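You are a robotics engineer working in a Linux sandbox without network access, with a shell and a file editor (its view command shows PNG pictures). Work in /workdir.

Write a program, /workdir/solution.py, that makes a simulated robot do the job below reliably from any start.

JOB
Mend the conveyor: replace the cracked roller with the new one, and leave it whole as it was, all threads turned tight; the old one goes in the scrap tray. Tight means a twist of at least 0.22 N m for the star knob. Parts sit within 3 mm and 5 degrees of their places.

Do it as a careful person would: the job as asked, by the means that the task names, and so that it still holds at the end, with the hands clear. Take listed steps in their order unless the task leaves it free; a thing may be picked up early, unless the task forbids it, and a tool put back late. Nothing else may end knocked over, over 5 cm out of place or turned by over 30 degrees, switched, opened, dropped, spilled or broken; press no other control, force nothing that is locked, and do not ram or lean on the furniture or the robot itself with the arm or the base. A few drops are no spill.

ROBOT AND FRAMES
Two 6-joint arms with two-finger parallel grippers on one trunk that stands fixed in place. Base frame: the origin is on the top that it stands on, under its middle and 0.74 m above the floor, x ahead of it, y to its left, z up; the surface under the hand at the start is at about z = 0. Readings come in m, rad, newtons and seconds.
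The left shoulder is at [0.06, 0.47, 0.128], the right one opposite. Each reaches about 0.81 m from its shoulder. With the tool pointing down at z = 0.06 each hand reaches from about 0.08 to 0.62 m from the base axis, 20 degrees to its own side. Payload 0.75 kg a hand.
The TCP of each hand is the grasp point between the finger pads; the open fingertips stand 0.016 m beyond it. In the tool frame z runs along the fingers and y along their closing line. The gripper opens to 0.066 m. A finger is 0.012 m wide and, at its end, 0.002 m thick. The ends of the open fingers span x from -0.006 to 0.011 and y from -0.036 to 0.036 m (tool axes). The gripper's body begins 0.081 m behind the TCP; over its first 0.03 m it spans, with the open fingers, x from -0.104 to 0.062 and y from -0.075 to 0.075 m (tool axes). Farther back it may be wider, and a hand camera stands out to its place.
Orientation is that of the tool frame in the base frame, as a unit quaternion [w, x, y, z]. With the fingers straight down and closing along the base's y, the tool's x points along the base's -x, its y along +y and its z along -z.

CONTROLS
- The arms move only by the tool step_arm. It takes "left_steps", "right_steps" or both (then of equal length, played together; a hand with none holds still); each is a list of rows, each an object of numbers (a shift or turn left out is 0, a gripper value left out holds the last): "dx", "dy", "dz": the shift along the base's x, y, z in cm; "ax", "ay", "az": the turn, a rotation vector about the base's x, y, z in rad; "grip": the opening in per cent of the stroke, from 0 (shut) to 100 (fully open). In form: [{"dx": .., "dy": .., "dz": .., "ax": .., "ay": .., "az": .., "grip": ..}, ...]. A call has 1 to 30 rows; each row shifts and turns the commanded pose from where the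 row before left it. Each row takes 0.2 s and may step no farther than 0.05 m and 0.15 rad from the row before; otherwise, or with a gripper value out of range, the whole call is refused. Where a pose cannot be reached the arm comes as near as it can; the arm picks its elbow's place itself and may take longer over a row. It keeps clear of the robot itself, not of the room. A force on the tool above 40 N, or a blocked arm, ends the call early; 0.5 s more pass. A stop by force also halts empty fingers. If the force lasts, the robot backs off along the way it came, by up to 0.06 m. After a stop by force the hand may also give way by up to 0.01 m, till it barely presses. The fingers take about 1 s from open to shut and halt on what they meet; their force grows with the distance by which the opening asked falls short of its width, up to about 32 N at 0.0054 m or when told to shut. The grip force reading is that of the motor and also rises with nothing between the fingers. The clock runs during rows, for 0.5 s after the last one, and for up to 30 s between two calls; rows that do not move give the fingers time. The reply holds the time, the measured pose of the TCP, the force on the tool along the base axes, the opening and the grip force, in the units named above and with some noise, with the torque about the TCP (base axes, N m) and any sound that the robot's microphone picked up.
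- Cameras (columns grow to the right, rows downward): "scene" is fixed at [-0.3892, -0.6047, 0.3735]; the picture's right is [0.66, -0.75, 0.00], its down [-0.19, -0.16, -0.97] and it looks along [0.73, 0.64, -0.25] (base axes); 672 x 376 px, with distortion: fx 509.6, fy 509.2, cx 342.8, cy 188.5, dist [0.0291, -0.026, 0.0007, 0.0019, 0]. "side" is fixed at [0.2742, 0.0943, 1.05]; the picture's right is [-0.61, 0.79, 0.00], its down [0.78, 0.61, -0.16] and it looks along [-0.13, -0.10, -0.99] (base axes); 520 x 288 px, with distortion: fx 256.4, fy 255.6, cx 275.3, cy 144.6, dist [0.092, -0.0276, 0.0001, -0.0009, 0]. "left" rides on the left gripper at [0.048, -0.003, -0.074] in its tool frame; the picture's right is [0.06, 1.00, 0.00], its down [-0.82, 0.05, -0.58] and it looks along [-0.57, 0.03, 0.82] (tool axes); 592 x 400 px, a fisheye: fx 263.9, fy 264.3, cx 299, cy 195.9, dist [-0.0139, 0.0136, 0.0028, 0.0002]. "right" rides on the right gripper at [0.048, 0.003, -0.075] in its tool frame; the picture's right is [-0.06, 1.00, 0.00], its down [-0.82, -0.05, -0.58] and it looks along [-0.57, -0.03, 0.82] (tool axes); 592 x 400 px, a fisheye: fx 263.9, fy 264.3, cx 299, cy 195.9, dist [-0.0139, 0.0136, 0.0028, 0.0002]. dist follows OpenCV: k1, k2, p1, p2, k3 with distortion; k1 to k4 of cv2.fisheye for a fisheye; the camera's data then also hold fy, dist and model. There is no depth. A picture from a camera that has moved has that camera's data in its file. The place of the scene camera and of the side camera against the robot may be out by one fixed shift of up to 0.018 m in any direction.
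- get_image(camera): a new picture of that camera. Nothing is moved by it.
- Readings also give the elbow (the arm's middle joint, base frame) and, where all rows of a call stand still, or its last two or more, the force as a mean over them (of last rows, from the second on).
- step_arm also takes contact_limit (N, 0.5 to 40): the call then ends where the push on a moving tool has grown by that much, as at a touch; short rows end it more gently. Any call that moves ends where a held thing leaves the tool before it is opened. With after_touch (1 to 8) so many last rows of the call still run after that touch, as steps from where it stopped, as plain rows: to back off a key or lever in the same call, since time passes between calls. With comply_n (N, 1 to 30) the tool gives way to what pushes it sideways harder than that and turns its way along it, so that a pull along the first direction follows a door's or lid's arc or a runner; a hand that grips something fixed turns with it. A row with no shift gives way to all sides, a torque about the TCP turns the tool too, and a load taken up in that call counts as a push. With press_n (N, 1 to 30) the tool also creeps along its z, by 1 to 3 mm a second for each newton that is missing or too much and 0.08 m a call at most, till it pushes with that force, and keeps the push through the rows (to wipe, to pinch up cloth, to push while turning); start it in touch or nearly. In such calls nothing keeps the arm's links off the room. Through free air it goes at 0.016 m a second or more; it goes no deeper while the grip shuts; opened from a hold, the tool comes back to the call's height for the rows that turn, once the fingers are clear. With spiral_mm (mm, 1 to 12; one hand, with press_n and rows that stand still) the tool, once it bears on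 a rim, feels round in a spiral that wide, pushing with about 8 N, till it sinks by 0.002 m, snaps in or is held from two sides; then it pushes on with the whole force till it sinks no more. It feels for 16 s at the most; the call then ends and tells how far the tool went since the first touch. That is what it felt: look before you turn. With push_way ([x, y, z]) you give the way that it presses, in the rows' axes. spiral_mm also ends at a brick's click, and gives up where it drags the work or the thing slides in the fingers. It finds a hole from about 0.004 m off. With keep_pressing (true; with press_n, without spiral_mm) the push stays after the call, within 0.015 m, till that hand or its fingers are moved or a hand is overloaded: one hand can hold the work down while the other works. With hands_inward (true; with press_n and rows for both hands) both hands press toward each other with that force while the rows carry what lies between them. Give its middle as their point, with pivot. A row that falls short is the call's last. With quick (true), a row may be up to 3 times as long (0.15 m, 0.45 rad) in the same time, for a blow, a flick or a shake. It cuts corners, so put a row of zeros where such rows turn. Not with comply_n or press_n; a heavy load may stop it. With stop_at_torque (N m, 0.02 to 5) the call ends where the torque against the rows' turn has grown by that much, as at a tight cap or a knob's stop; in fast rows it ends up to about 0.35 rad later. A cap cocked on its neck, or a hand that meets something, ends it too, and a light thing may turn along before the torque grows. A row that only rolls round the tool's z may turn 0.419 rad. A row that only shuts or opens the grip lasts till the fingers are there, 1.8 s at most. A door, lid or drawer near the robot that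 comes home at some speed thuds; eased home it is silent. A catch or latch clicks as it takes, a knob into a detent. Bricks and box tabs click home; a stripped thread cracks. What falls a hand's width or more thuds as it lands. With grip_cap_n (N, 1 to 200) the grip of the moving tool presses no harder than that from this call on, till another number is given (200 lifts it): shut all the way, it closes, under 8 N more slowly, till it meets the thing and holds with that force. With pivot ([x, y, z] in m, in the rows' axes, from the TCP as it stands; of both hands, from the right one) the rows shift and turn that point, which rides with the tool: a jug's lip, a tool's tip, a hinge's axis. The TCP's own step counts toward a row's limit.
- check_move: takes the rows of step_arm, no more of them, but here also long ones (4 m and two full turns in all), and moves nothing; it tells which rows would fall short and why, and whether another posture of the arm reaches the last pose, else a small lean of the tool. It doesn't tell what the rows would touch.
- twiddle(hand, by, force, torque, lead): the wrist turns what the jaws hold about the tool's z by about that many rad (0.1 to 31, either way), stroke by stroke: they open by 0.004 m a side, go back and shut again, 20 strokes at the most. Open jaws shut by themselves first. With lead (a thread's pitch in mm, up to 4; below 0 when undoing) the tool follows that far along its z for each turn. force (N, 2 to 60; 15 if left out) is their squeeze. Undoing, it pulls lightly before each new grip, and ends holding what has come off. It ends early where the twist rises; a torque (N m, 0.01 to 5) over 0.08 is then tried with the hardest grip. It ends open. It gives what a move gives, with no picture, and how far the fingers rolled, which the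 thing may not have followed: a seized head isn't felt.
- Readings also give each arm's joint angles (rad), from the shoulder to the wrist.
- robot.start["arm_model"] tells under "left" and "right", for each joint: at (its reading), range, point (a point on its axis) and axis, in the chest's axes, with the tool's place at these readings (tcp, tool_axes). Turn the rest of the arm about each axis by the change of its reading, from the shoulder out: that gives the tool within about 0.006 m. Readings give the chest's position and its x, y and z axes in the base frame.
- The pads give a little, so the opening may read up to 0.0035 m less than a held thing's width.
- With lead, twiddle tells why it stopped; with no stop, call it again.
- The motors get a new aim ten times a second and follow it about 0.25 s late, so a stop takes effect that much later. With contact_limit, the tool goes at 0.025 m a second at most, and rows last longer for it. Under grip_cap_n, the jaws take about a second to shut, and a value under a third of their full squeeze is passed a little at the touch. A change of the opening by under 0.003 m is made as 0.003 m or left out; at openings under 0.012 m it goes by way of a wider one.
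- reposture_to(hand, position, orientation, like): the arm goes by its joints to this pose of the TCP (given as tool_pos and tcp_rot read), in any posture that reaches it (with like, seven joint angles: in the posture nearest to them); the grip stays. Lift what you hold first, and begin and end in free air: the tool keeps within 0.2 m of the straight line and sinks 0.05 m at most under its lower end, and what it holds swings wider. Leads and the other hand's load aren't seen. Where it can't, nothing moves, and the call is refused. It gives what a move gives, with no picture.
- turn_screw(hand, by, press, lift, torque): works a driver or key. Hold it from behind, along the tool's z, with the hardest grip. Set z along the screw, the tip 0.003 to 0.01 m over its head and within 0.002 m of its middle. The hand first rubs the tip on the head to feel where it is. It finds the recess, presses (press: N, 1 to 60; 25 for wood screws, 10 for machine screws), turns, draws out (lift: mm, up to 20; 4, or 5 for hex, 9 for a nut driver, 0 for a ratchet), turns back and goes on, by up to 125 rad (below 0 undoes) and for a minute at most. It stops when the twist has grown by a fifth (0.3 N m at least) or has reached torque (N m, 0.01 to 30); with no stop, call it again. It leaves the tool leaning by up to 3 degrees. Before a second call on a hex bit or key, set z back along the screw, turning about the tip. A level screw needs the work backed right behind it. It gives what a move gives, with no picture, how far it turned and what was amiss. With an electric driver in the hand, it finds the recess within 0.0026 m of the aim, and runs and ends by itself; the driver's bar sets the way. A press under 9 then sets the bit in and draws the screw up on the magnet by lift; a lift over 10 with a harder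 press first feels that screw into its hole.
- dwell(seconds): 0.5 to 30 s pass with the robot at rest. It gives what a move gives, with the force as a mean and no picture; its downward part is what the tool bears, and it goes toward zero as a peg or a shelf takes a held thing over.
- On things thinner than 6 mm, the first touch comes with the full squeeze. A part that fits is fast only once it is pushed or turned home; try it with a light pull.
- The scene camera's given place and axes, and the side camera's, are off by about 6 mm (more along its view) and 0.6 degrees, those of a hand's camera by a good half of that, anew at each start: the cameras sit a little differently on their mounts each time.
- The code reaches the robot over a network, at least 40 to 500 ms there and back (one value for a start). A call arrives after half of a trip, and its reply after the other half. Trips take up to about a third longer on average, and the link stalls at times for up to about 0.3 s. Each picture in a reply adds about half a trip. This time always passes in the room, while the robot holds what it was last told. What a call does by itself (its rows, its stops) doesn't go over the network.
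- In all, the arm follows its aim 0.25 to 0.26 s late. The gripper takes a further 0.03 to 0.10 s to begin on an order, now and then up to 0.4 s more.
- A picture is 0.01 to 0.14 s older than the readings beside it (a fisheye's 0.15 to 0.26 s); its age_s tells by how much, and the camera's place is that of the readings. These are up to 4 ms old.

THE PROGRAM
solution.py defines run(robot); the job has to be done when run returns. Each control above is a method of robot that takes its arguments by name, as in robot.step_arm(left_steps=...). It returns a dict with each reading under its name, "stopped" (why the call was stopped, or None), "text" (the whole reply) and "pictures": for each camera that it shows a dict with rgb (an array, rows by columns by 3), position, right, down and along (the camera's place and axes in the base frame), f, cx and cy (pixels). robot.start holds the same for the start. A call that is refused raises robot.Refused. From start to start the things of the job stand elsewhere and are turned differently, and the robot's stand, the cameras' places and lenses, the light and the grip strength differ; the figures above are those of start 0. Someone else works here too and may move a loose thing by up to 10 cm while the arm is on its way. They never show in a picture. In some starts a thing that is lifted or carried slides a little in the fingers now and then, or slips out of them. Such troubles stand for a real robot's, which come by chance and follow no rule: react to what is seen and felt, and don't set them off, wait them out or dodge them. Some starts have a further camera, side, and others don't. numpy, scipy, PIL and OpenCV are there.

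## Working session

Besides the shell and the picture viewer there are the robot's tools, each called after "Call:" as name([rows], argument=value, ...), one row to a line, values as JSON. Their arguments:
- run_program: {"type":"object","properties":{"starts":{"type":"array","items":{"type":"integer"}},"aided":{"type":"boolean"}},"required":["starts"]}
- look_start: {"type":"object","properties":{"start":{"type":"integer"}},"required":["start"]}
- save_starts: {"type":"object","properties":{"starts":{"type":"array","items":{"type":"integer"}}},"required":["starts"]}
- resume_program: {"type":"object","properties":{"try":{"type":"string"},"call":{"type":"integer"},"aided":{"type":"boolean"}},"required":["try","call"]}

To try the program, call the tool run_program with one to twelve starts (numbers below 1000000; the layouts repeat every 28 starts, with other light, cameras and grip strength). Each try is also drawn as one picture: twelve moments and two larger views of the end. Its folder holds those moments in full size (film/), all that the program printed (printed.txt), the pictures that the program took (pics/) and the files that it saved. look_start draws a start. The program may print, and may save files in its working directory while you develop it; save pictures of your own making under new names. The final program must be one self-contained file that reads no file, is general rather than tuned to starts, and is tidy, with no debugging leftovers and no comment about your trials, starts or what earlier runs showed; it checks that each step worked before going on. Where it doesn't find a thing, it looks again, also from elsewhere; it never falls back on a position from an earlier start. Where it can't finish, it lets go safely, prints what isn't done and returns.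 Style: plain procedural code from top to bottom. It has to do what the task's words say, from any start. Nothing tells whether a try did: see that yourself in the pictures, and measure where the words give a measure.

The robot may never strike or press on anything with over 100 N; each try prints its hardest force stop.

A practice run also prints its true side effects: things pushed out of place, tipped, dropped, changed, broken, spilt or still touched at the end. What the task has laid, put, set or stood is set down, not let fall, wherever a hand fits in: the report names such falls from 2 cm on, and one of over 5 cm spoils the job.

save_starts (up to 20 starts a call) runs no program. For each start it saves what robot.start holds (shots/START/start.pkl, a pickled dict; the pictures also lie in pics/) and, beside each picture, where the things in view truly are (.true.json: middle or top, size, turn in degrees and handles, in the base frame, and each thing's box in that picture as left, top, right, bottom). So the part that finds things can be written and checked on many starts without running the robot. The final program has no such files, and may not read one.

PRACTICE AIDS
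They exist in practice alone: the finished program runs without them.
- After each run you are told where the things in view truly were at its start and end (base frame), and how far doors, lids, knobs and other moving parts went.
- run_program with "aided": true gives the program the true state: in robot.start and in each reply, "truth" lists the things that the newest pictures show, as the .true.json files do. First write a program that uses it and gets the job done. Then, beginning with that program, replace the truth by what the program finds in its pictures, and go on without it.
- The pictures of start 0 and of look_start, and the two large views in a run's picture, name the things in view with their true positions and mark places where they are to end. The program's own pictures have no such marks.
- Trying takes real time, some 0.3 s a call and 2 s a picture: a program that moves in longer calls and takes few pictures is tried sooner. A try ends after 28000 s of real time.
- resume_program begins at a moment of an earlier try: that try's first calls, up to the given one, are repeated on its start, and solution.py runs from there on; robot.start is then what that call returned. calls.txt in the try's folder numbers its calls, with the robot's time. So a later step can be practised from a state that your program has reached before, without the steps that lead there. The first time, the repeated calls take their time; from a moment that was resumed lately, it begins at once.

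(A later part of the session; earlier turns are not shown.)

View /workdir/v/m.png

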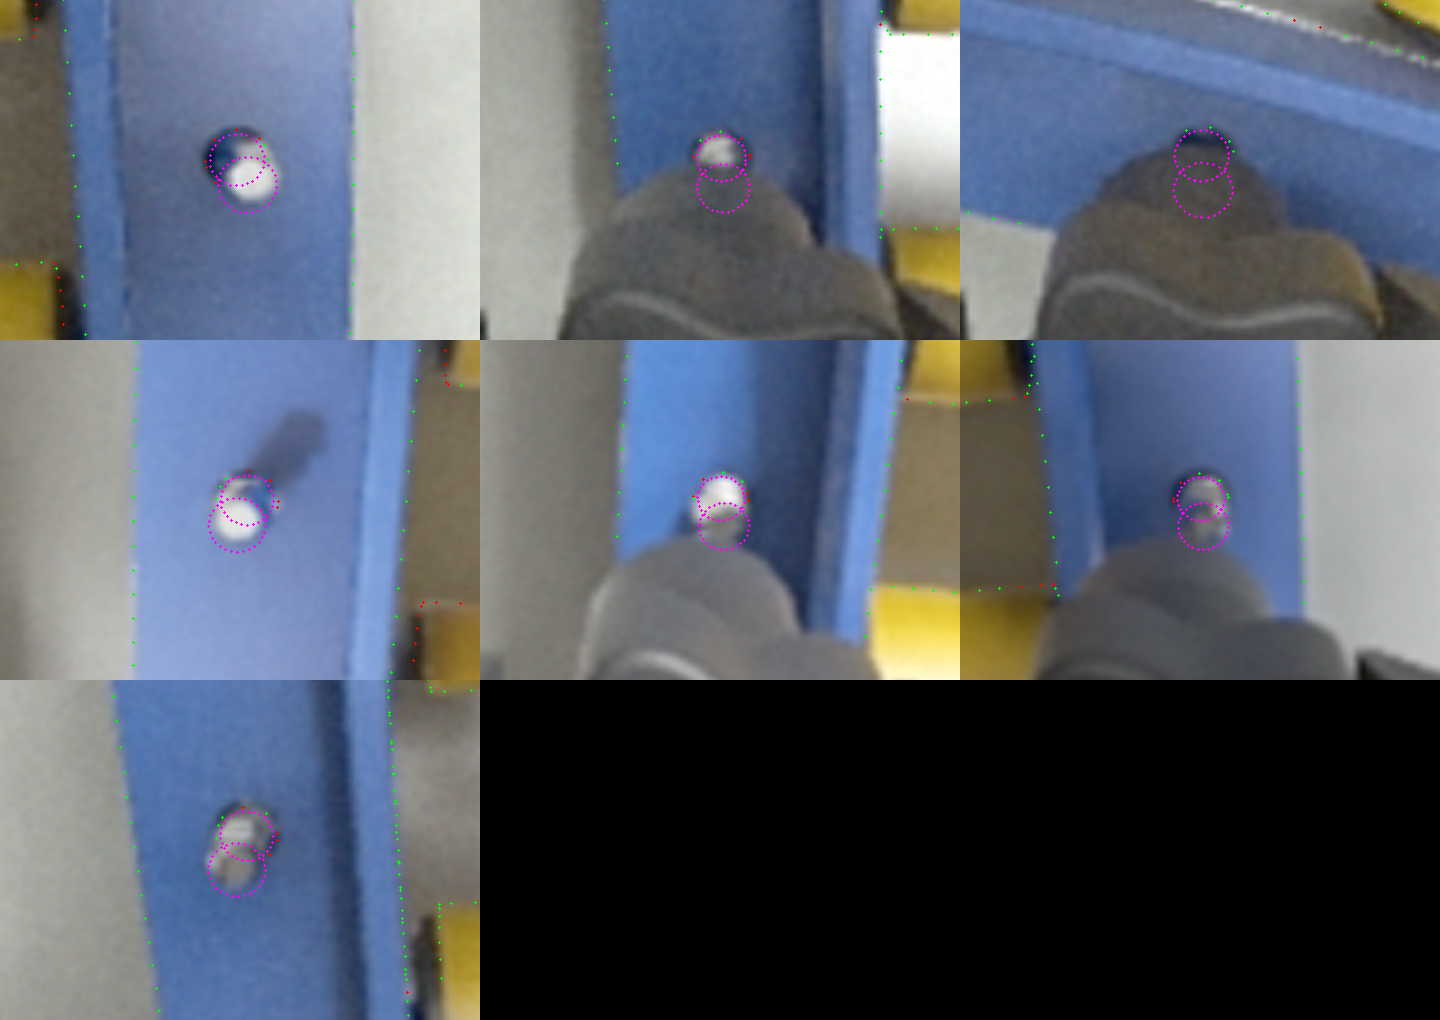

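```bash
cd /workdir; cat build.sh; wc -l src/*.py devlib.py; cat src/p1.py src/p2.py
```

```text
#!/bin/bash
# build.sh last.py [try call]
cd /workdir/src
cat p1.py p2.py p3.py $1 devlib.py > ../solution.py
if [ -n "$2" ]; then sed -i "s/^RESUME=None/RESUME=('$2',$3)/" ../solution.py; fi
python3 -m py_compile ../solution.py
   46 src/devlib.py
  204 src/p1.py
  216 src/p2.py
  205 src/p3.py
  780 src/p4.py
   18 src/x1.py
   32 src/x2.py
 1501 total
"""Mend the conveyor: knobs and guides off, the rollers swapped, guides and knobs on again.

Things are modelled as boxes and rods. They are found by their colour in the hand cameras and then
measured by fitting the model's outline. Fitting the conveyor also tells where the hand truly is.
Lengths are in m, angles in rad; poses are 4 x 4 matrices.
"""
from types import SimpleNamespace

import cv2
import numpy as np
from scipy.spatial.transform import Rotation

cv2.setNumThreads(1)


# ---------------------------------------------------------------- poses and solids

def turn(v):
    return cv2.Rodrigues(np.array(v, float))[0]


def turn_of(R):
    return Rotation.from_matrix(R).as_rotvec()


def frame(p=(0, 0, 0), R=np.eye(3)):
    T = np.eye(4)
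    T[:3, :3], T[:3, 3] = R, p
    return T


def level(p, yaw=0.):
    return frame(p, turn([0, 0, yaw]))


def down(p, yaw=0.):
    """A tool pose with the fingers straight down."""
    return level(p, yaw) @ np.diag([-1., 1, -1, 1])


def raised(T, dz):
    return frame([0, 0, dz]) @ T


def turned(v, pivot):
    R = turn(v)
    return frame(pivot - R @ pivot, R)


def inv(T):
    return frame(-T[:3, :3].T @ T[:3, 3], T[:3, :3].T)


def put(T, P):
    return np.asarray(P) @ T[:3, :3].T + T[:3, 3]


def apart(A, B):
    """The shift and the turn that lead from pose A to pose B."""
    return np.r_[B[:3, 3] - A[:3, 3], turn_of(B[:3, :3] @ A[:3, :3].T)]


def between(A, B, share):
    d = apart(A, B) * share
    return frame(A[:3, 3] + d[:3], turn(d[3:]) @ A[:3, :3])


def heading(T):
    return np.arctan2(T[1, 0], T[0, 0])


def length(v):
    return np.linalg.norm(v, axis=-1)


def unit(v):
    return v / np.maximum(length(v), 1e-12)[..., None]


def ramp(x, zero, one):
    return np.clip((x - zero) / (one - zero), 0, 1)


NONE, GREY, BLUE, WARM, RED, DARK, YELLOW, BROWN = range(8)


def box(low, high, colour=GREY):
    low, high = np.array(low, float), np.array(high, float)
    return 'box', frame((low + high) / 2), abs(high - low) / 2, colour


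def rod(a, b, radius, colour=GREY):
    a, b = np.array(a, float), np.array(b, float)
    R = Rotation.align_vectors([unit(b - a)], [[0, 0, 1]])[0].as_matrix()
    return 'rod', frame((a + b) / 2, R), np.array([radius, radius, length(b - a) / 2]), colour


def moved(T, solids):
    return [(kind, T @ F, half, colour) for kind, F, half, colour in solids]


def clearance(P, solids):
    """The distance of each point from the nearest solid, below zero inside one."""
    nearest = np.ones(P.shape[:-1])
    for kind, F, half, _ in solids:
        p = abs(put(inv(F), P))
        if kind == 'box':
            d = p - half
        else:
            d = np.stack([length(p[..., :2]), p[..., 2]], -1) - half[1:]
        nearest = np.minimum(nearest, length(np.maximum(d, 0)) + np.minimum(d.max(-1), 0))
    return nearest


def cast(solids, rays):
    """The depth and the colour that each ray from the origin meets first."""
    depth, met = np.full(len(rays), np.inf), np.full(len(rays), NONE)
    for kind, F, half, colour in solids:
        o, d = inv(F)[:3, 3], rays @ F[:3, :3]
        d = np.where(abs(d) < 1e-9, 1e-9, d)
        a, b = (-half - o) / d, (half - o) / d
        near, far = np.minimum(a, b), np.maximum(a, b)
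        if kind == 'box':
            enter, leave = near.max(1), far.min(1)
        else:
            a, b = d[:, 0] ** 2 + d[:, 1] ** 2, d[:, :2] @ o[:2]
            square = b * b - a * (o[:2] @ o[:2] - half[0] ** 2)
            root = np.sqrt(np.maximum(square, 0))
            enter = np.where(square > 0, np.maximum((-b - root) / a, near[:, 2]), np.inf)
            leave = np.minimum((-b + root) / a, far[:, 2])
        hit = (enter < leave) & (enter > 0) & (enter < depth)
        depth[hit], met[hit] = enter[hit], colour
    return depth, met


def outline(solids, pitch):
    """Points, directions and colours along the solids' edges, as seen from the origin."""
    points, ways, shades = [], [], []
    for kind, F, half, colour in solids:
        p, t, lines = [], [], []
        if kind == 'box':
            lines = [(np.roll([0, a, b], axis) * half, axis) for axis in range(3) for a in (-1, 1) for b in (-1, 1)]
        else:
            o = inv(F)[:3, 3]
            if length(o[:2]) > 1.02 * half[0]:
                sides = np.arctan2(o[1], o[0]) + np.array([-1, 1]) * np.arccos(half[0] / length(o[:2]))
                lines = [(np.array([np.cos(a), np.sin(a), 0]) * half, 2) for a in sides]
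            a = np.linspace(0, 2 * np.pi, max(8, int(2 * np.pi * half[0] / pitch)), endpoint=False)
            for end in (-1, 1):
                p.append(np.column_stack([np.cos(a), np.sin(a), end + 0 * a]) * half)
                t.append(np.column_stack([-np.sin(a), np.cos(a), 0 * a]))
        for middle, axis in lines:
            n, way = max(1, int(2 * half[axis] / pitch)), np.eye(3)[axis]
            p.append(middle + ((np.arange(n)[:, None] + .5) / n * 2 - 1) * half[axis] * way)
            t.append(np.tile(way, (n, 1)))
        points.append(put(F, np.vstack(p)))
        ways.append(np.vstack(t) @ F[:3, :3].T)
        shades.append(np.full(len(points[-1]), colour))
    return np.vstack(points), np.vstack(ways), np.concatenate(shades)


# ---------------------------------------------------------------- the parts

# The conveyor's frame: origin on the table under its middle, the rollers along x.
WALL_TOP, FLANGE_TOP, AXLE_HEIGHT, STUD_TOP = .050, .054, .046, .066
STUD_X, UPRIGHT_X = .072, .057
SLOTS = (-.09, -.03, .03, .09)
ROLLER_RADIUS, KNOB_HEIGHT = .016, .042
THREAD_PITCH, KNOB_TWIST = .001, .34

FRAME = [box([s * .055, -.125, 0], [s * .085, .125, WALL_TOP]) for s in (-1, 1)] \
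    + [rod([s * STUD_X, 0, WALL_TOP], [s * STUD_X, 0, STUD_TOP], .003) for s in (-1, 1)] \
    + [box([-.014, -.152, 0], [.014, .152, .005], NONE)]
# A guide: origin under the middle of its upright, x along it, the flange towards -y. The rods are the stud's hole.
GUIDE = [box([-.125, -.028, 0], [.125, .002, .004], BLUE), box([-.125, -.002, 0], [.125, .002, .026], BLUE),
         rod([0, -.015, .003], [0, -.015, .004], .0035, BLUE), rod([0, -.015, .003], [0, -.015, .00402], .0035)]
# A roller: origin in its middle, x along it.
ROLLER = [rod([-.0502, 0, 0], [.0502, 0, 0], .0159, WARM), rod([-.064, 0, 0], [.064, 0, 0], .004)]
# A knob: origin under its hub.
KNOB = [rod([0, 0, 0], [0, 0, .030], .010, DARK), rod([0, 0, .030], [0, 0, KNOB_HEIGHT], .0122, DARK)] \
    + [moved(level([0, 0, 0], a), [rod([.0114, 0, .030], [.0114, 0, KNOB_HEIGHT], .0048, DARK)])[0]
       for a in np.arange(5) * 2 * np.pi / 5]
TRAY_FLOOR = .004
TRAY = [box([-.09, -.05, 0], [.09, .05, TRAY_FLOOR], RED)] \
    + [box([s * .087, -.05, 0], [s * .09, .05, .035], RED) for s in (-1, 1)] \
    + [box([-.09, s * .047, 0], [.09, s * .05, .035], RED) for s in (-1, 1)]
CRADLE = [box([-.04, -.03, 0], [.04, .03, .005], BROWN), box([-.04, -.02, 0], [.04, .02, .011], BROWN)]


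def guide_seat(side):
    return level([side * UPRIGHT_X, 0, WALL_TOP], side * np.pi / 2)


def knob_seat(side):
    return level([side * STUD_X, 0, FLANGE_TOP])


def roller_seat(y):
    return level([0, y, AXLE_HEIGHT])


WHOLE = FRAME + [s for side in (-1, 1) for s in moved(guide_seat(side), GUIDE) + moved(knob_seat(side), KNOB)] \
    + [s for y in SLOTS for s in moved(roller_seat(y), ROLLER)]


# ---------------------------------------------------------------- pictures

# The outline of a finger's face that the hand camera sees, in the tool frame, with the jaws shut.
FINGER = np.array([[16.87, 18.63, -23.06], [8.88, .58, 17.48], [-.67, -.08, 15.73], [-27.17, 7.29, -56.73]]) / 1000
CELL = .004
GRID = np.stack(np.meshgrid(np.arange(-.28, .72, CELL), np.arange(-.72, .72, CELL), indexing='ij'), -1)


def camera_frame(pic):
    U, _, V = np.linalg.svd(np.column_stack([pic['right'], pic['down'], pic['along']]))
    return frame(pic['position'], U @ V)


def project(pic, P):
    """Points in a hand camera's frame to pixels."""
    k, r = pic['dist'], np.maximum(length(P[..., :2]), 1e-9)
    a = np.arctan2(r, P[..., 2])
    bent = a * (1 + k[0] * a ** 2 + k[1] * a ** 4 + k[2] * a ** 6 + k[3] * a ** 8)
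    return P[..., :2] * (bent / r)[..., None] * [pic['f'], pic['fy']] + [pic['cx'], pic['cy']]


def rays(pic, uv):
    scale = np.array([pic['f'], pic['fy']])
    guess = (uv - [pic['cx'], pic['cy']]) / scale
    for _ in range(4):
        a = np.maximum(length(guess), 1e-9)[..., None]
        ray = np.concatenate([guess * np.sin(a) / a, np.cos(a)], -1)
        guess = guess + (uv - project(pic, ray)) / scale
    return ray


def sample(image, uv, border=cv2.BORDER_REPLICATE):
    at = uv.astype(np.float32).reshape(len(uv), -1, 2)
    return cv2.remap(image, at, None, cv2.INTER_LINEAR, borderMode=border).reshape(uv.shape[:-1] + image.shape[2:])


def in_sight(pic, uv):
    return sample(pic['sight'], uv, cv2.BORDER_CONSTANT) == 255


def across(pic, P, ways):
    """Where edge points fall in the picture, and the edges' normals there."""
    uv = project(pic, P)
    t = unit(project(pic, P + 1e-4 * ways) - uv)
    return uv, np.column_stack([-t[:, 1], t[:, 0]])


def prepare(pic, mount, gap):
    """Adds a white-balanced image, its brightness, and the part that the fingers leave in sight."""
    rgb = pic['rgb'].astype(np.float32)
    some = rgb[::3, ::3].reshape(-1, 3)
    grey = some[(some.max(1) > 60) & (some.max(1) < 250) & (some.min(1) > .72 * some.max(1))]
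    gain = 1 / np.median(grey / grey.mean(1, keepdims=True), 0) if len(grey) > 50 else np.ones(3)
    height, width = rgb.shape[:2]
    sight = np.zeros((height, width), np.uint8)
    cv2.circle(sight, (round(pic['cx']), round(pic['cy'])), width // 2 - 6, 255, -1)
    jaw = np.vstack([[.035, .15, -.04], [.03, .045, -.037], [.026, .012, -.04], FINGER,
                     [-.03, .008, -.08], [-.03, .1, -.12]])
    finger = np.vstack([FINGER[0] + .45 * (FINGER[0] - FINGER[1]), FINGER[1:]])
    for side in (-1, 1):
        for corners, closing in ((jaw, [[width / 2 + side * width, 2 * height]]), (finger, np.zeros((0, 2)))):
            P = (corners + [0, gap / 2, 0]) * [1, side, 1]
            uv = project(pic, put(inv(mount), np.vstack([np.linspace(a, b, 8) for a, b in zip(P, P[1:])])))
            cv2.fillPoly(sight, [np.round(np.vstack([uv, closing])).astype(np.int32)], 0)
    sight[-30:] = 0
    return dict(pic, image=cv2.GaussianBlur(rgb * gain.astype(np.float32), (0, 0), .5),
                bright=float(np.percentile(rgb.max(2), 80)), sight=cv2.erode(sight, np.ones((7, 7), np.uint8)))


def colours(pic, rgb):
    """How far each pixel has each colour, from 0 to 1."""
    r, g, b = rgb[..., 0], rgb[..., 1], rgb[..., 2]
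    has = np.zeros(rgb.shape[:-1] + (8,), np.float32)
    rich, hue = (r - b) / (r + b + 30), (r - g) / np.maximum(r - b, 1)
    has[..., BLUE] = ramp(-rich, .04, .2)
    has[..., WARM] = ramp(rich, .08, .4) * ramp(hue, .85, .7)
    has[..., RED] = ramp(rich, .1, .25) * ramp(hue, .7, .85)
    has[..., YELLOW] = ramp(rich, .1, .25) * ramp(hue, .38, .28)
    has[..., BROWN] = ramp(rich, .1, .2) * ramp(hue, .28, .38) * ramp(hue, .85, .7)
    has[..., DARK] = ramp(np.log((rgb.max(-1) + 5) / pic['bright']), 0, -2) * ramp(abs(rich), .3, .12)
    return has


def find_mount(pic, given, gap):
    """Where the camera truly sits in the tool frame, from the fingers' outline in its picture."""
    P, ways = [], []
    for side in (-1, 1):
        corners = (FINGER + [0, gap / 2, 0]) * [1, side, 1]
        for a, b, shares in zip(corners, corners[1:], ((.15, .93, 12), (.3, .7, 3), (.05, .85, 14))):
            P.append(a + np.linspace(*shares)[:, None] * (b - a))
            ways.append(np.tile(-side * unit(b - a), (shares[2], 1)))
    P, ways, x = np.vstack(P), np.vstack(ways), np.zeros(6)
    grey = pic['rgb'].max(2).astype(np.float32)
    bright = np.percentile(grey, 75)

    def mount(x):
        return frame(given[:3, 3] + .004 * x[:3], turn(.005 * x[3:]) @ given[:3, :3])

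    def misses(x):
        return ((project(pic, put(inv(mount(x)), P)) - seen) * normal).sum(1)

    for reach in (30, 20, 10, 5, 3):
        T = inv(mount(x))
        uv, normal = across(pic, put(T, P), ways @ T[:3, :3].T)
        steps = np.arange(-reach - 4, reach + 4.01, .5)
        profile = sample(grey, uv[:, None] + steps[:, None] * normal[:, None])
        outer, inner = profile[:, :-8], profile[:, 8:]
        drop = np.log((outer + 15) / (inner + 15)) * ramp(inner / bright, .8, .5) * ramp(outer / bright, .4, .7)
        window = np.clip(drop.argmax(1)[:, None] + np.arange(-2, 11), 0, len(steps) - 1)
        slope = np.maximum(-np.diff(np.take_along_axis(profile, window, 1)), 0) ** 2
        seen = uv + ((slope * (steps[window][:, :-1] + .25)).sum(1) / (slope.sum(1) + 1e-9))[:, None] * normal
        for _ in range(5):
            x = descend(misses, x, 4 * (drop.max(1) > .2) / (1 + (6 * misses(x) / reach) ** 2))
    return mount(x) if np.mean(abs(misses(x)) < .7) > .5 else given


def descend(misses, x, weights):
    """One least-squares step, with x held lightly to zero."""
    r = misses(x)
    J = np.column_stack([(misses(x + e) - r) / 1e-3 for e in np.eye(len(x)) * 1e-3])
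    return x - np.linalg.solve(J.T @ (J * weights[:, None]) + np.eye(len(x)), J.T @ (weights * r) + x)


def visible_edges(pic, solids, others, shades, pitch):
    """The points of the solids' outline at which one of these colours ends, with inward normals."""
    P, ways, inside = outline([s for s in solids if s[3] in shades], pitch)
    uv, normal = across(pic, P, ways)
    keep = in_sight(pic, uv) & in_sight(pic, uv + 3 * normal) & in_sight(pic, uv - 3 * normal)
    keep &= cast(solids + others, unit(P))[0] > length(P) - .0008
    P, uv, normal, inside = P[keep], uv[keep], normal[keep], inside[keep]
    met = np.array([cast(solids + others, rays(pic, uv + s * normal))[1] for s in (-3, -.3, .3, 3)])
    backwards = met[2] != inside
    normal[backwards], met[:, backwards] = -normal[backwards], met[::-1, backwards]
    keep = (met[2:] == inside).all(0) & (met[:2] != inside).all(0)
    return P[keep], uv[keep], normal[keep], inside[keep], met[1, keep]


def seek(pic, uv, normal, inside, outside, reach):
    """Finds the change of colour along each normal; gives its place and how plain it is."""
    steps = np.arange(-reach - 3, reach + 3.01, .5)
    at = uv[:, None] + steps[:, None] * normal[:, None]
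    along = np.column_stack([-normal[:, 1], normal[:, 0]])[:, None]
    rgb = sum(sample(pic['image'], at + s * along) for s in (-1, 0, 1)) / 3
    has, each, n = colours(pic, rgb), np.arange(len(uv)), len(steps) - 12
    lead = has[each, :, inside] - has[each, :, outside]
    rise = sum(lead[:, 6 + a:6 + a + n] - lead[:, 6 - a:6 - a + n] for a in (1, 2, 4, 6)) / 4
    rise *= ramp(has[each, :, inside][:, 11:11 + n], .1, .45) * in_sight(pic, at[:, 6:-6])
    best = (rise * (1 - .25 * (steps[6:-6] / reach) ** 2)).argmax(1)
    window = best[:, None] + np.arange(13)
    piece = rgb[each[:, None], window]
    change = piece[:, -2:].mean(1) - piece[:, :2].mean(1)
    slope = np.maximum((np.diff(piece, axis=1) * change[:, None]).sum(2), 0) ** 2
    offset = (slope * (steps[window][:, :-1] + .25)).sum(1) / (slope.sum(1) + 1e-9)
    return uv + offset[:, None] * normal, ramp(rise[each, best], .1, .3)


def fit(pic, T, solids, others, spread, pivot=None, reaches=(12, 6, 3, 2), shades=None):
    """Fits a model's outline to the picture. T, the others and the pivot are in the camera's frame.

    spread says how far T may be off along and about its own axes. Gives the pose, the number of
    outline points that were met, and their share of those in sight.
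    """
    pivot = T[:3, 3] if pivot is None else pivot
    axes = np.kron(np.eye(2), T[:3, :3]) * spread
    shades = shades or [solids[0][3]]
    pitch = np.clip(length(T[:3, 3]) / 60, .001, .003) if DARK in shades else .003

    def change(x):
        d = axes @ x
        return frame(d[:3]) @ turned(d[3:], pivot)

    def misses(x):
        return ((project(pic, put(change(x), P)) - seen) * normal).sum(1)

    x = np.zeros(6)
    for reach in reaches:
        P, uv, normal, inside, outside = visible_edges(pic, moved(change(x) @ T, solids), others, shades, pitch)
        if len(P) < 8:
            return T, 0, 0.
        P = put(inv(change(x)), P)
        seen, plain = seek(pic, uv, normal, inside, outside, reach)
        for scale in np.array([.5, .35, .25, .2, .2]) * reach:
            x = descend(misses, x, plain / (1 + (misses(x) / scale) ** 2) ** 2 / max(1., scale) ** 2 / 2)
    met = (plain > .3) & (abs(misses(x)) < 1.2)
    pic['debug'] = dict(uv=project(pic, put(change(x), P)), seen=seen, met=met, r=misses(x), P=put(inv(T), P))  # DEV
    return change(x) @ T, int(met.sum()), met.mean()


def table_view(pic, height, hidden_by=()):
    """The colours on a level plane, cell by cell of GRID, and which cells are in sight."""
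    P = put(inv(pic['frame']), np.dstack([GRID, np.full(GRID.shape[:2], height)]))
    uv = project(pic, P)
    seen = in_sight(pic, uv) & (P[..., 2] > 0) & (length(P) < 2.2 * (pic['frame'][2, 3] - height))
    seen[seen] = cast(moved(inv(pic['frame']), hidden_by), unit(P[seen]))[1] == NONE
    return colours(pic, sample(pic['image'], uv)) * seen[..., None], seen


def match(view, solids, shades, yaws):
    """How well the solids, seen from above, match the view with their origin at each cell.

    shades maps the solids' colours to the colours to look for. Gives the best score and its yaw.
    """
    n = int(max(length(F[:2, 3]) + length(half) for _, F, half, _ in solids) / CELL) + 5
    cells = np.mgrid[-n:n + 1, -n:n + 1].reshape(2, -1).T * CELL
    met = cast(moved(frame([0, 0, -9]), solids), unit(np.c_[cells, np.full(len(cells), -9.)]))[1]
    scores = np.zeros((len(yaws),) + view.shape[:2], np.float32)
    for own, sought in shades.items():
        body = (met == own).reshape(2 * n + 1, -1).astype(np.float32)
        rim = cv2.dilate(body, np.ones((9, 9))) - cv2.dilate(body, np.ones((3, 3)))
        stencil, plane = (body / body.sum() - rim / rim.sum()) / len(shades), view[..., sought].copy()
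        for score, yaw in zip(scores, yaws):
            spin = cv2.getRotationMatrix2D((n, n), np.degrees(yaw), 1)
            score += cv2.filter2D(plane, -1, cv2.warpAffine(stencil, spin, body.shape), borderType=cv2.BORDER_CONSTANT)
    return scores.max(0), np.array(yaws)[scores.argmax(0)]
wc: devlib.py: No such file or directory
```

```bash
cd /workdir; cat src/p3.py; cat src/devlib.py 2>/dev/null || cat devlib.py
```

```text
# ---------------------------------------------------------------- the arms

HANDS = {'left': 1, 'right': -1}
JOINTS = [0, 1, 3, 4, 5, 6]
# First guesses, refined by every move: how far each joint hangs below its aim, and how far friction holds it back.
SAG = np.array([0, -14., -7., 0, 0, 0]) / 1000
PLAY = np.array([2.5, 14., 7., 3., 4., 2.]) / 1000
OPEN, WRIST_BACK, STRETCH, ROLL_RANGE = .066, .2, .598, 3.

job = SimpleNamespace()


class Trouble(Exception):
    """A step could not be done."""


def forward(arm, q):
    """The tool's pose, as it is read, and the Jacobian at these joint angles."""
    model, T, axes, points = arm.model, frame(arm.chest), [], []
    for j, angle in zip(JOINTS, q):
        axis, point = unit(np.array(model['axis'][j])), np.array(model['point'][j])
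        axes.append(T[:3, :3] @ axis)
        points.append(put(T, point))
        T = T @ turned(axis * (angle - model['at'][j]), point)
    T = T @ arm.tool
    return T, np.hstack([np.cross(axes, T[:3, 3] - np.array(points)), axes]).T


def take_readings(reply):
    for arm in job.arms.values():
        q = np.array(reply[arm.name + '_joint angles'])[JOINTS]
        T, J = forward(arm, q)
        miss = np.array(reply[arm.name + '_tool_pos']) - T[:3, 3]
        arm.q = q + np.linalg.lstsq(np.vstack([5 * J[:3], np.eye(6)]), np.r_[5 * miss, np.zeros(6)], rcond=None)[0]
        arm.read = forward(arm, arm.q)[0]
        arm.gap = reply[arm.name + '_finger_gap']
        arm.force = np.array(reply[arm.name + '_contact_force'])
        arm.twist = -np.array(reply[arm.name + '_ft_torque']) @ arm.read[:3, 2]
    job.reply = reply  # DEV


def corrected(arm, read):
    """A reading of the tool's pose, less the error that the camera last showed."""
    return frame(read[:3, 3] + arm.shift, turn(arm.tilt) @ read[:3, :3])


def pose(arm):
    return corrected(arm, arm.read)


def as_read(arm, T):
    return frame(T[:3, 3] - arm.shift, turn(-arm.tilt) @ T[:3, :3])


def roll(arm):
    """The wrist's roll, clockwise from above, from the middle of its range."""
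    return arm.q[5] * arm.roll_sense


def stretch(arm, T):
    return length(put(as_read(arm, T), [0, 0, -WRIST_BACK]) - arm.shoulder)


def within_reach(arm, T):
    """The pose, leant towards the shoulder as far as is needed to reach it."""
    for _ in range(90):
        if stretch(arm, T) < STRETCH:
            break
        T = turned(.008 * unit(np.cross(T[:3, 2], T[:3, 3] - arm.shoulder)), T[:3, 3]) @ T
    return T


def joints_for(arm, T):
    want, q = as_read(arm, within_reach(arm, T)), arm.q
    d = apart(arm.read, want)
    n = 1 + int(max(length(d[:3]) / .03, length(d[3:]) / .2))
    for share in np.minimum(np.arange(1, n + 4) / n, 1):
        F, J = forward(arm, q)
        q = q + np.linalg.solve(J.T @ J + 1e-6 * np.eye(6), J.T @ apart(F, between(arm.read, want, share)))
    q[5] = np.clip((q[5] + np.pi) % (2 * np.pi) - np.pi, -ROLL_RANGE, ROLL_RANGE)
    return q


def sync(arm):
    """Makes the commanded pose a known one where the arm rests; at the start and at a stop the robot sets its own."""
    arm.aim = np.clip(arm.q + arm.sag, *arm.limits)
    T = forward(arm, arm.aim)[0]
    try:
        take_readings(job.robot.reposture_to(
            hand=arm.name, position=T[:3, 3].tolist(), like=np.insert(arm.q, 2, 0).tolist(),
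            orientation=np.roll(Rotation.from_matrix(T[:3, :3]).as_quat(), 1).tolist()))
    except job.robot.Refused as refusal:
        note('SYNC REFUSED', refusal)  # DEV
        pass


def play(arm, rows, **options):
    """Plays the rows; gives the reason if they were stopped."""
    for first in range(0, len(rows), 30):
        reply = job.robot.step_arm(**{arm.name + '_steps': rows[first:first + 30]}, **options)
        take_readings(reply)
        if reply['stopped']:
            note('STOP', reply['stopped'][:110], arm.force, round(arm.twist, 2))  # DEV
            sync(arm)
            return reply['stopped']
    return None


def row(d):
    return dict(zip(('dx', 'dy', 'dz', 'ax', 'ay', 'az'), map(float, np.r_[100 * d[:3], d[3:]])))


def grip_row(gap):
    return {'grip': float(np.clip(gap / OPEN * 100, 0, 100))}


def roll_rows(arm, to, step=.41):
    """Rows that roll the wrist to this angle."""
    angle = np.clip(to, -ROLL_RANGE, ROLL_RANGE) - arm.aim[5] * arm.roll_sense
    n = 1 + int(abs(angle) / step)
    arm.aim = arm.aim + np.eye(6)[5] * angle * arm.roll_sense
    return [row(np.r_[0, 0, 0, forward(arm, arm.aim)[0][:3, 2] * angle / n])] * n


def rows_to(arm, aim, step=.035):
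    """Rows that take the commanded pose along a straight line to that of these joint angles."""
    aim = np.clip(aim, *arm.limits)
    A, B = forward(arm, arm.aim)[0], forward(arm, aim)[0]
    swing = max(abs(aim - arm.aim).max(), length(apart(A, B)[3:]))
    n = 1 + int(max(length(B[:3, 3] - A[:3, 3]) / step, swing / min(.13, 6 * step)))
    while True:
        way = [frame(A[:3, 3] + s * (B[:3, 3] - A[:3, 3]), forward(arm, arm.aim + s * (aim - arm.aim))[0][:3, :3])
               for s in np.linspace(0, 1, n + 1)]
        steps = [apart(a, b) for a, b in zip(way, way[1:])]
        if max(length(d[3:]) for d in steps) < .145:
            break
        n += 1
    arm.aim = aim
    return [row(d) for d in steps]


def relax_rows(arm, lift=0.):
    """Rows that put the aim where the arm is, so that it neither presses nor creeps."""
    return rows_to(arm, arm.q + arm.sag + np.linalg.lstsq(forward(arm, arm.q)[1], np.eye(6)[2] * lift, rcond=.01)[0])


def move(arm, T, step=.035, free=.05, **options):
    """Goes to a pose, leading each joint by its friction.

    A miss smaller than free is taken to be due to the arm and not to a touch, and refines the sag and the friction.
    """
    q, before = joints_for(arm, T), arm.q
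    way = q - before
    if abs(way).max() > .2:
        way = q - joints_for(arm, between(pose(arm), T, .8))
        way[5] = q[5] - before[5]
    sense = np.sign(way) * (abs(way) > .0007 * np.array([1, 1, 1, 2, 2, 2]))
    stopped = play(arm, rows_to(arm, q + arm.sag + sense * arm.play, step) + [row(np.zeros(6))], **options)
    if not stopped and length(pose(arm)[:3, 3] - T[:3, 3]) < free:
        miss, far = np.clip(q - arm.q, -.03, .03), abs(q - before) > .03
        arm.sag = np.clip(arm.sag + np.where(far, .5, .4) * miss * abs(sense), SAG - .03, SAG + .03)
        arm.play = np.clip(arm.play + np.where(far, 0, .25) * miss * sense, .4 * PLAY, 1.7 * PLAY)
    return stopped


def settle(arm, T, within, tries=5, free=.05):
    """Moves until the tool is that near the pose."""
    T = within_reach(arm, T)
    for _ in range(tries):
        d = apart(pose(arm), T)
        if (length(d[:3]) < within and length(d[3:]) < 8 * within) or move(arm, T, .015, free):
            break
    note('  settle', mm(apart(pose(arm), T)[:3]), deg(apart(pose(arm), T)[3:]), _)  # DEV


def jaws(arm, gap):
    if abs(gap - arm.gap) > .001:
        play(arm, [grip_row(gap)])


def picture(arm):
    pic = prepare(job.robot.get_image(camera=arm.name)['pictures'][arm.name], arm.mount, arm.gap)
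    pic['frame'], pic['read'] = pose(arm) @ arm.mount, arm.read
    keep(arm, pic)  # DEV
    return pic


def set_up(robot):
    job.robot, job.arms, start = robot, {}, robot.start
    for name, side in HANDS.items():
        model, chest = start['arm_model'][name], np.array(start['chest position'])
        sense = np.sign(np.dot(model['axis'][6], model['tool_axes'][2]))
        z, wrist = sense * unit(np.array(model['axis'][6])), np.array(model['point'][6])
        y = unit(np.cross(z, model['tool_axes'][0]))
        job.arms[name] = SimpleNamespace(
            name=name, side=side, model=model, chest=chest, shoulder=chest + model['point'][1], roll_sense=sense,
            tool=frame(wrist + z * (z @ (model['tcp'] - wrist)), np.column_stack([np.cross(y, z), y, z])),
            limits=(np.array(model['range'])[JOINTS] + [.01, -.01]).T, shift=np.zeros(3), tilt=np.zeros(3),
            sag=SAG, play=PLAY)
    take_readings(start)
    for arm in job.arms.values():
        pic = start['pictures'][arm.name]
        arm.mount = find_mount(pic, inv(arm.read) @ camera_frame(pic), arm.gap)
        note('mount', arm.name, mm(arm.mount[:3, 3]))  # DEV

# ---- development only
import pickle as _pk, glob as _glob, os as _os, time as _time
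from PIL import Image as _Im
RESUME=None
_out=[]
def note(*a):
    if not _out: _out.append(open('o.txt','w'))
    print(len(getattr(job.robot,'calls',[])),round(job.reply['time'],1),*a,file=_out[0],flush=True)
def mm(v): return np.round(np.array(v)*1000,1).tolist()
def deg(v): return np.round(np.degrees(v),1).tolist()
_kept=[]
def keep(arm,pic):
    _kept.append(dict(call=len(job.robot.calls),file=job.robot.calls[-1][3][arm.name],hand=arm.name,frame=pic['frame'],mount=arm.mount,gap=arm.gap,read=arm.read,q=arm.q))
    pic['kept']=_kept[-1]
class _Rec:
    def __init__(s,robot):
        s.robot=robot;s.Refused=robot.Refused;s.calls=[];s.old=[];s.start=robot.start;s.t0=_time.time();s.truth=[]
        if RESUME:
            d=_pk.load(open(f'/workdir/runs/{RESUME[0]}/rec.pkl','rb'));s.start=d['start'];s.old=d['calls'][:RESUME[1]]
    def __getattr__(s,name):
        def call(**kw):
            k=len(s.calls)
            if k<len(s.old):
                n,okw,r,files=s.old[k];assert n==name,(k,n,name)
                s.calls.append((n,okw,r,files))
                if isinstance(r,str): raise s.Refused(r)
                r=dict(r);r['pictures']={c:dict(p,rgb=np.array(_Im.open(files[c]).convert('RGB'))) for c,p in r.get('pictures',{}).items()}
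                s.truth=r.get('truth',s.truth)
                return r
            try: r=getattr(s.robot,name)(**kw)
            except s.Refused as e:
                s.calls.append((name,kw,str(e),{}));raise
            files={c:_os.path.abspath(max(_glob.glob(f'pics/*_{c}.png'),key=lambda f:int(f[5:].split('_')[0]))) for c in r.get('pictures',{})}
            s.calls.append((name,kw,dict(r,pictures={c:{a:b for a,b in p.items() if a!='rgb'} for c,p in r.get('pictures',{}).items()}),files))
            s.truth=r.get('truth',s.truth)
            if 'sound' in r.get('text','') or 'heard' in r.get('text',''): note('SOUND',[l for l in r['text'].split('\n') if 'sound' in l or 'heard' in l])
            return r
        return call
_run=run
def run(robot):
    r=_Rec(robot)
    try: _run(r)
    finally:
        _pk.dump(dict(start=r.start,calls=r.calls,kept=_kept),open('rec.pkl','wb'))
        print('real',round(_time.time()-r.t0),'cpu',round(_time.process_time()),'pics',sum(len(c[3]) for c in r.calls))
```

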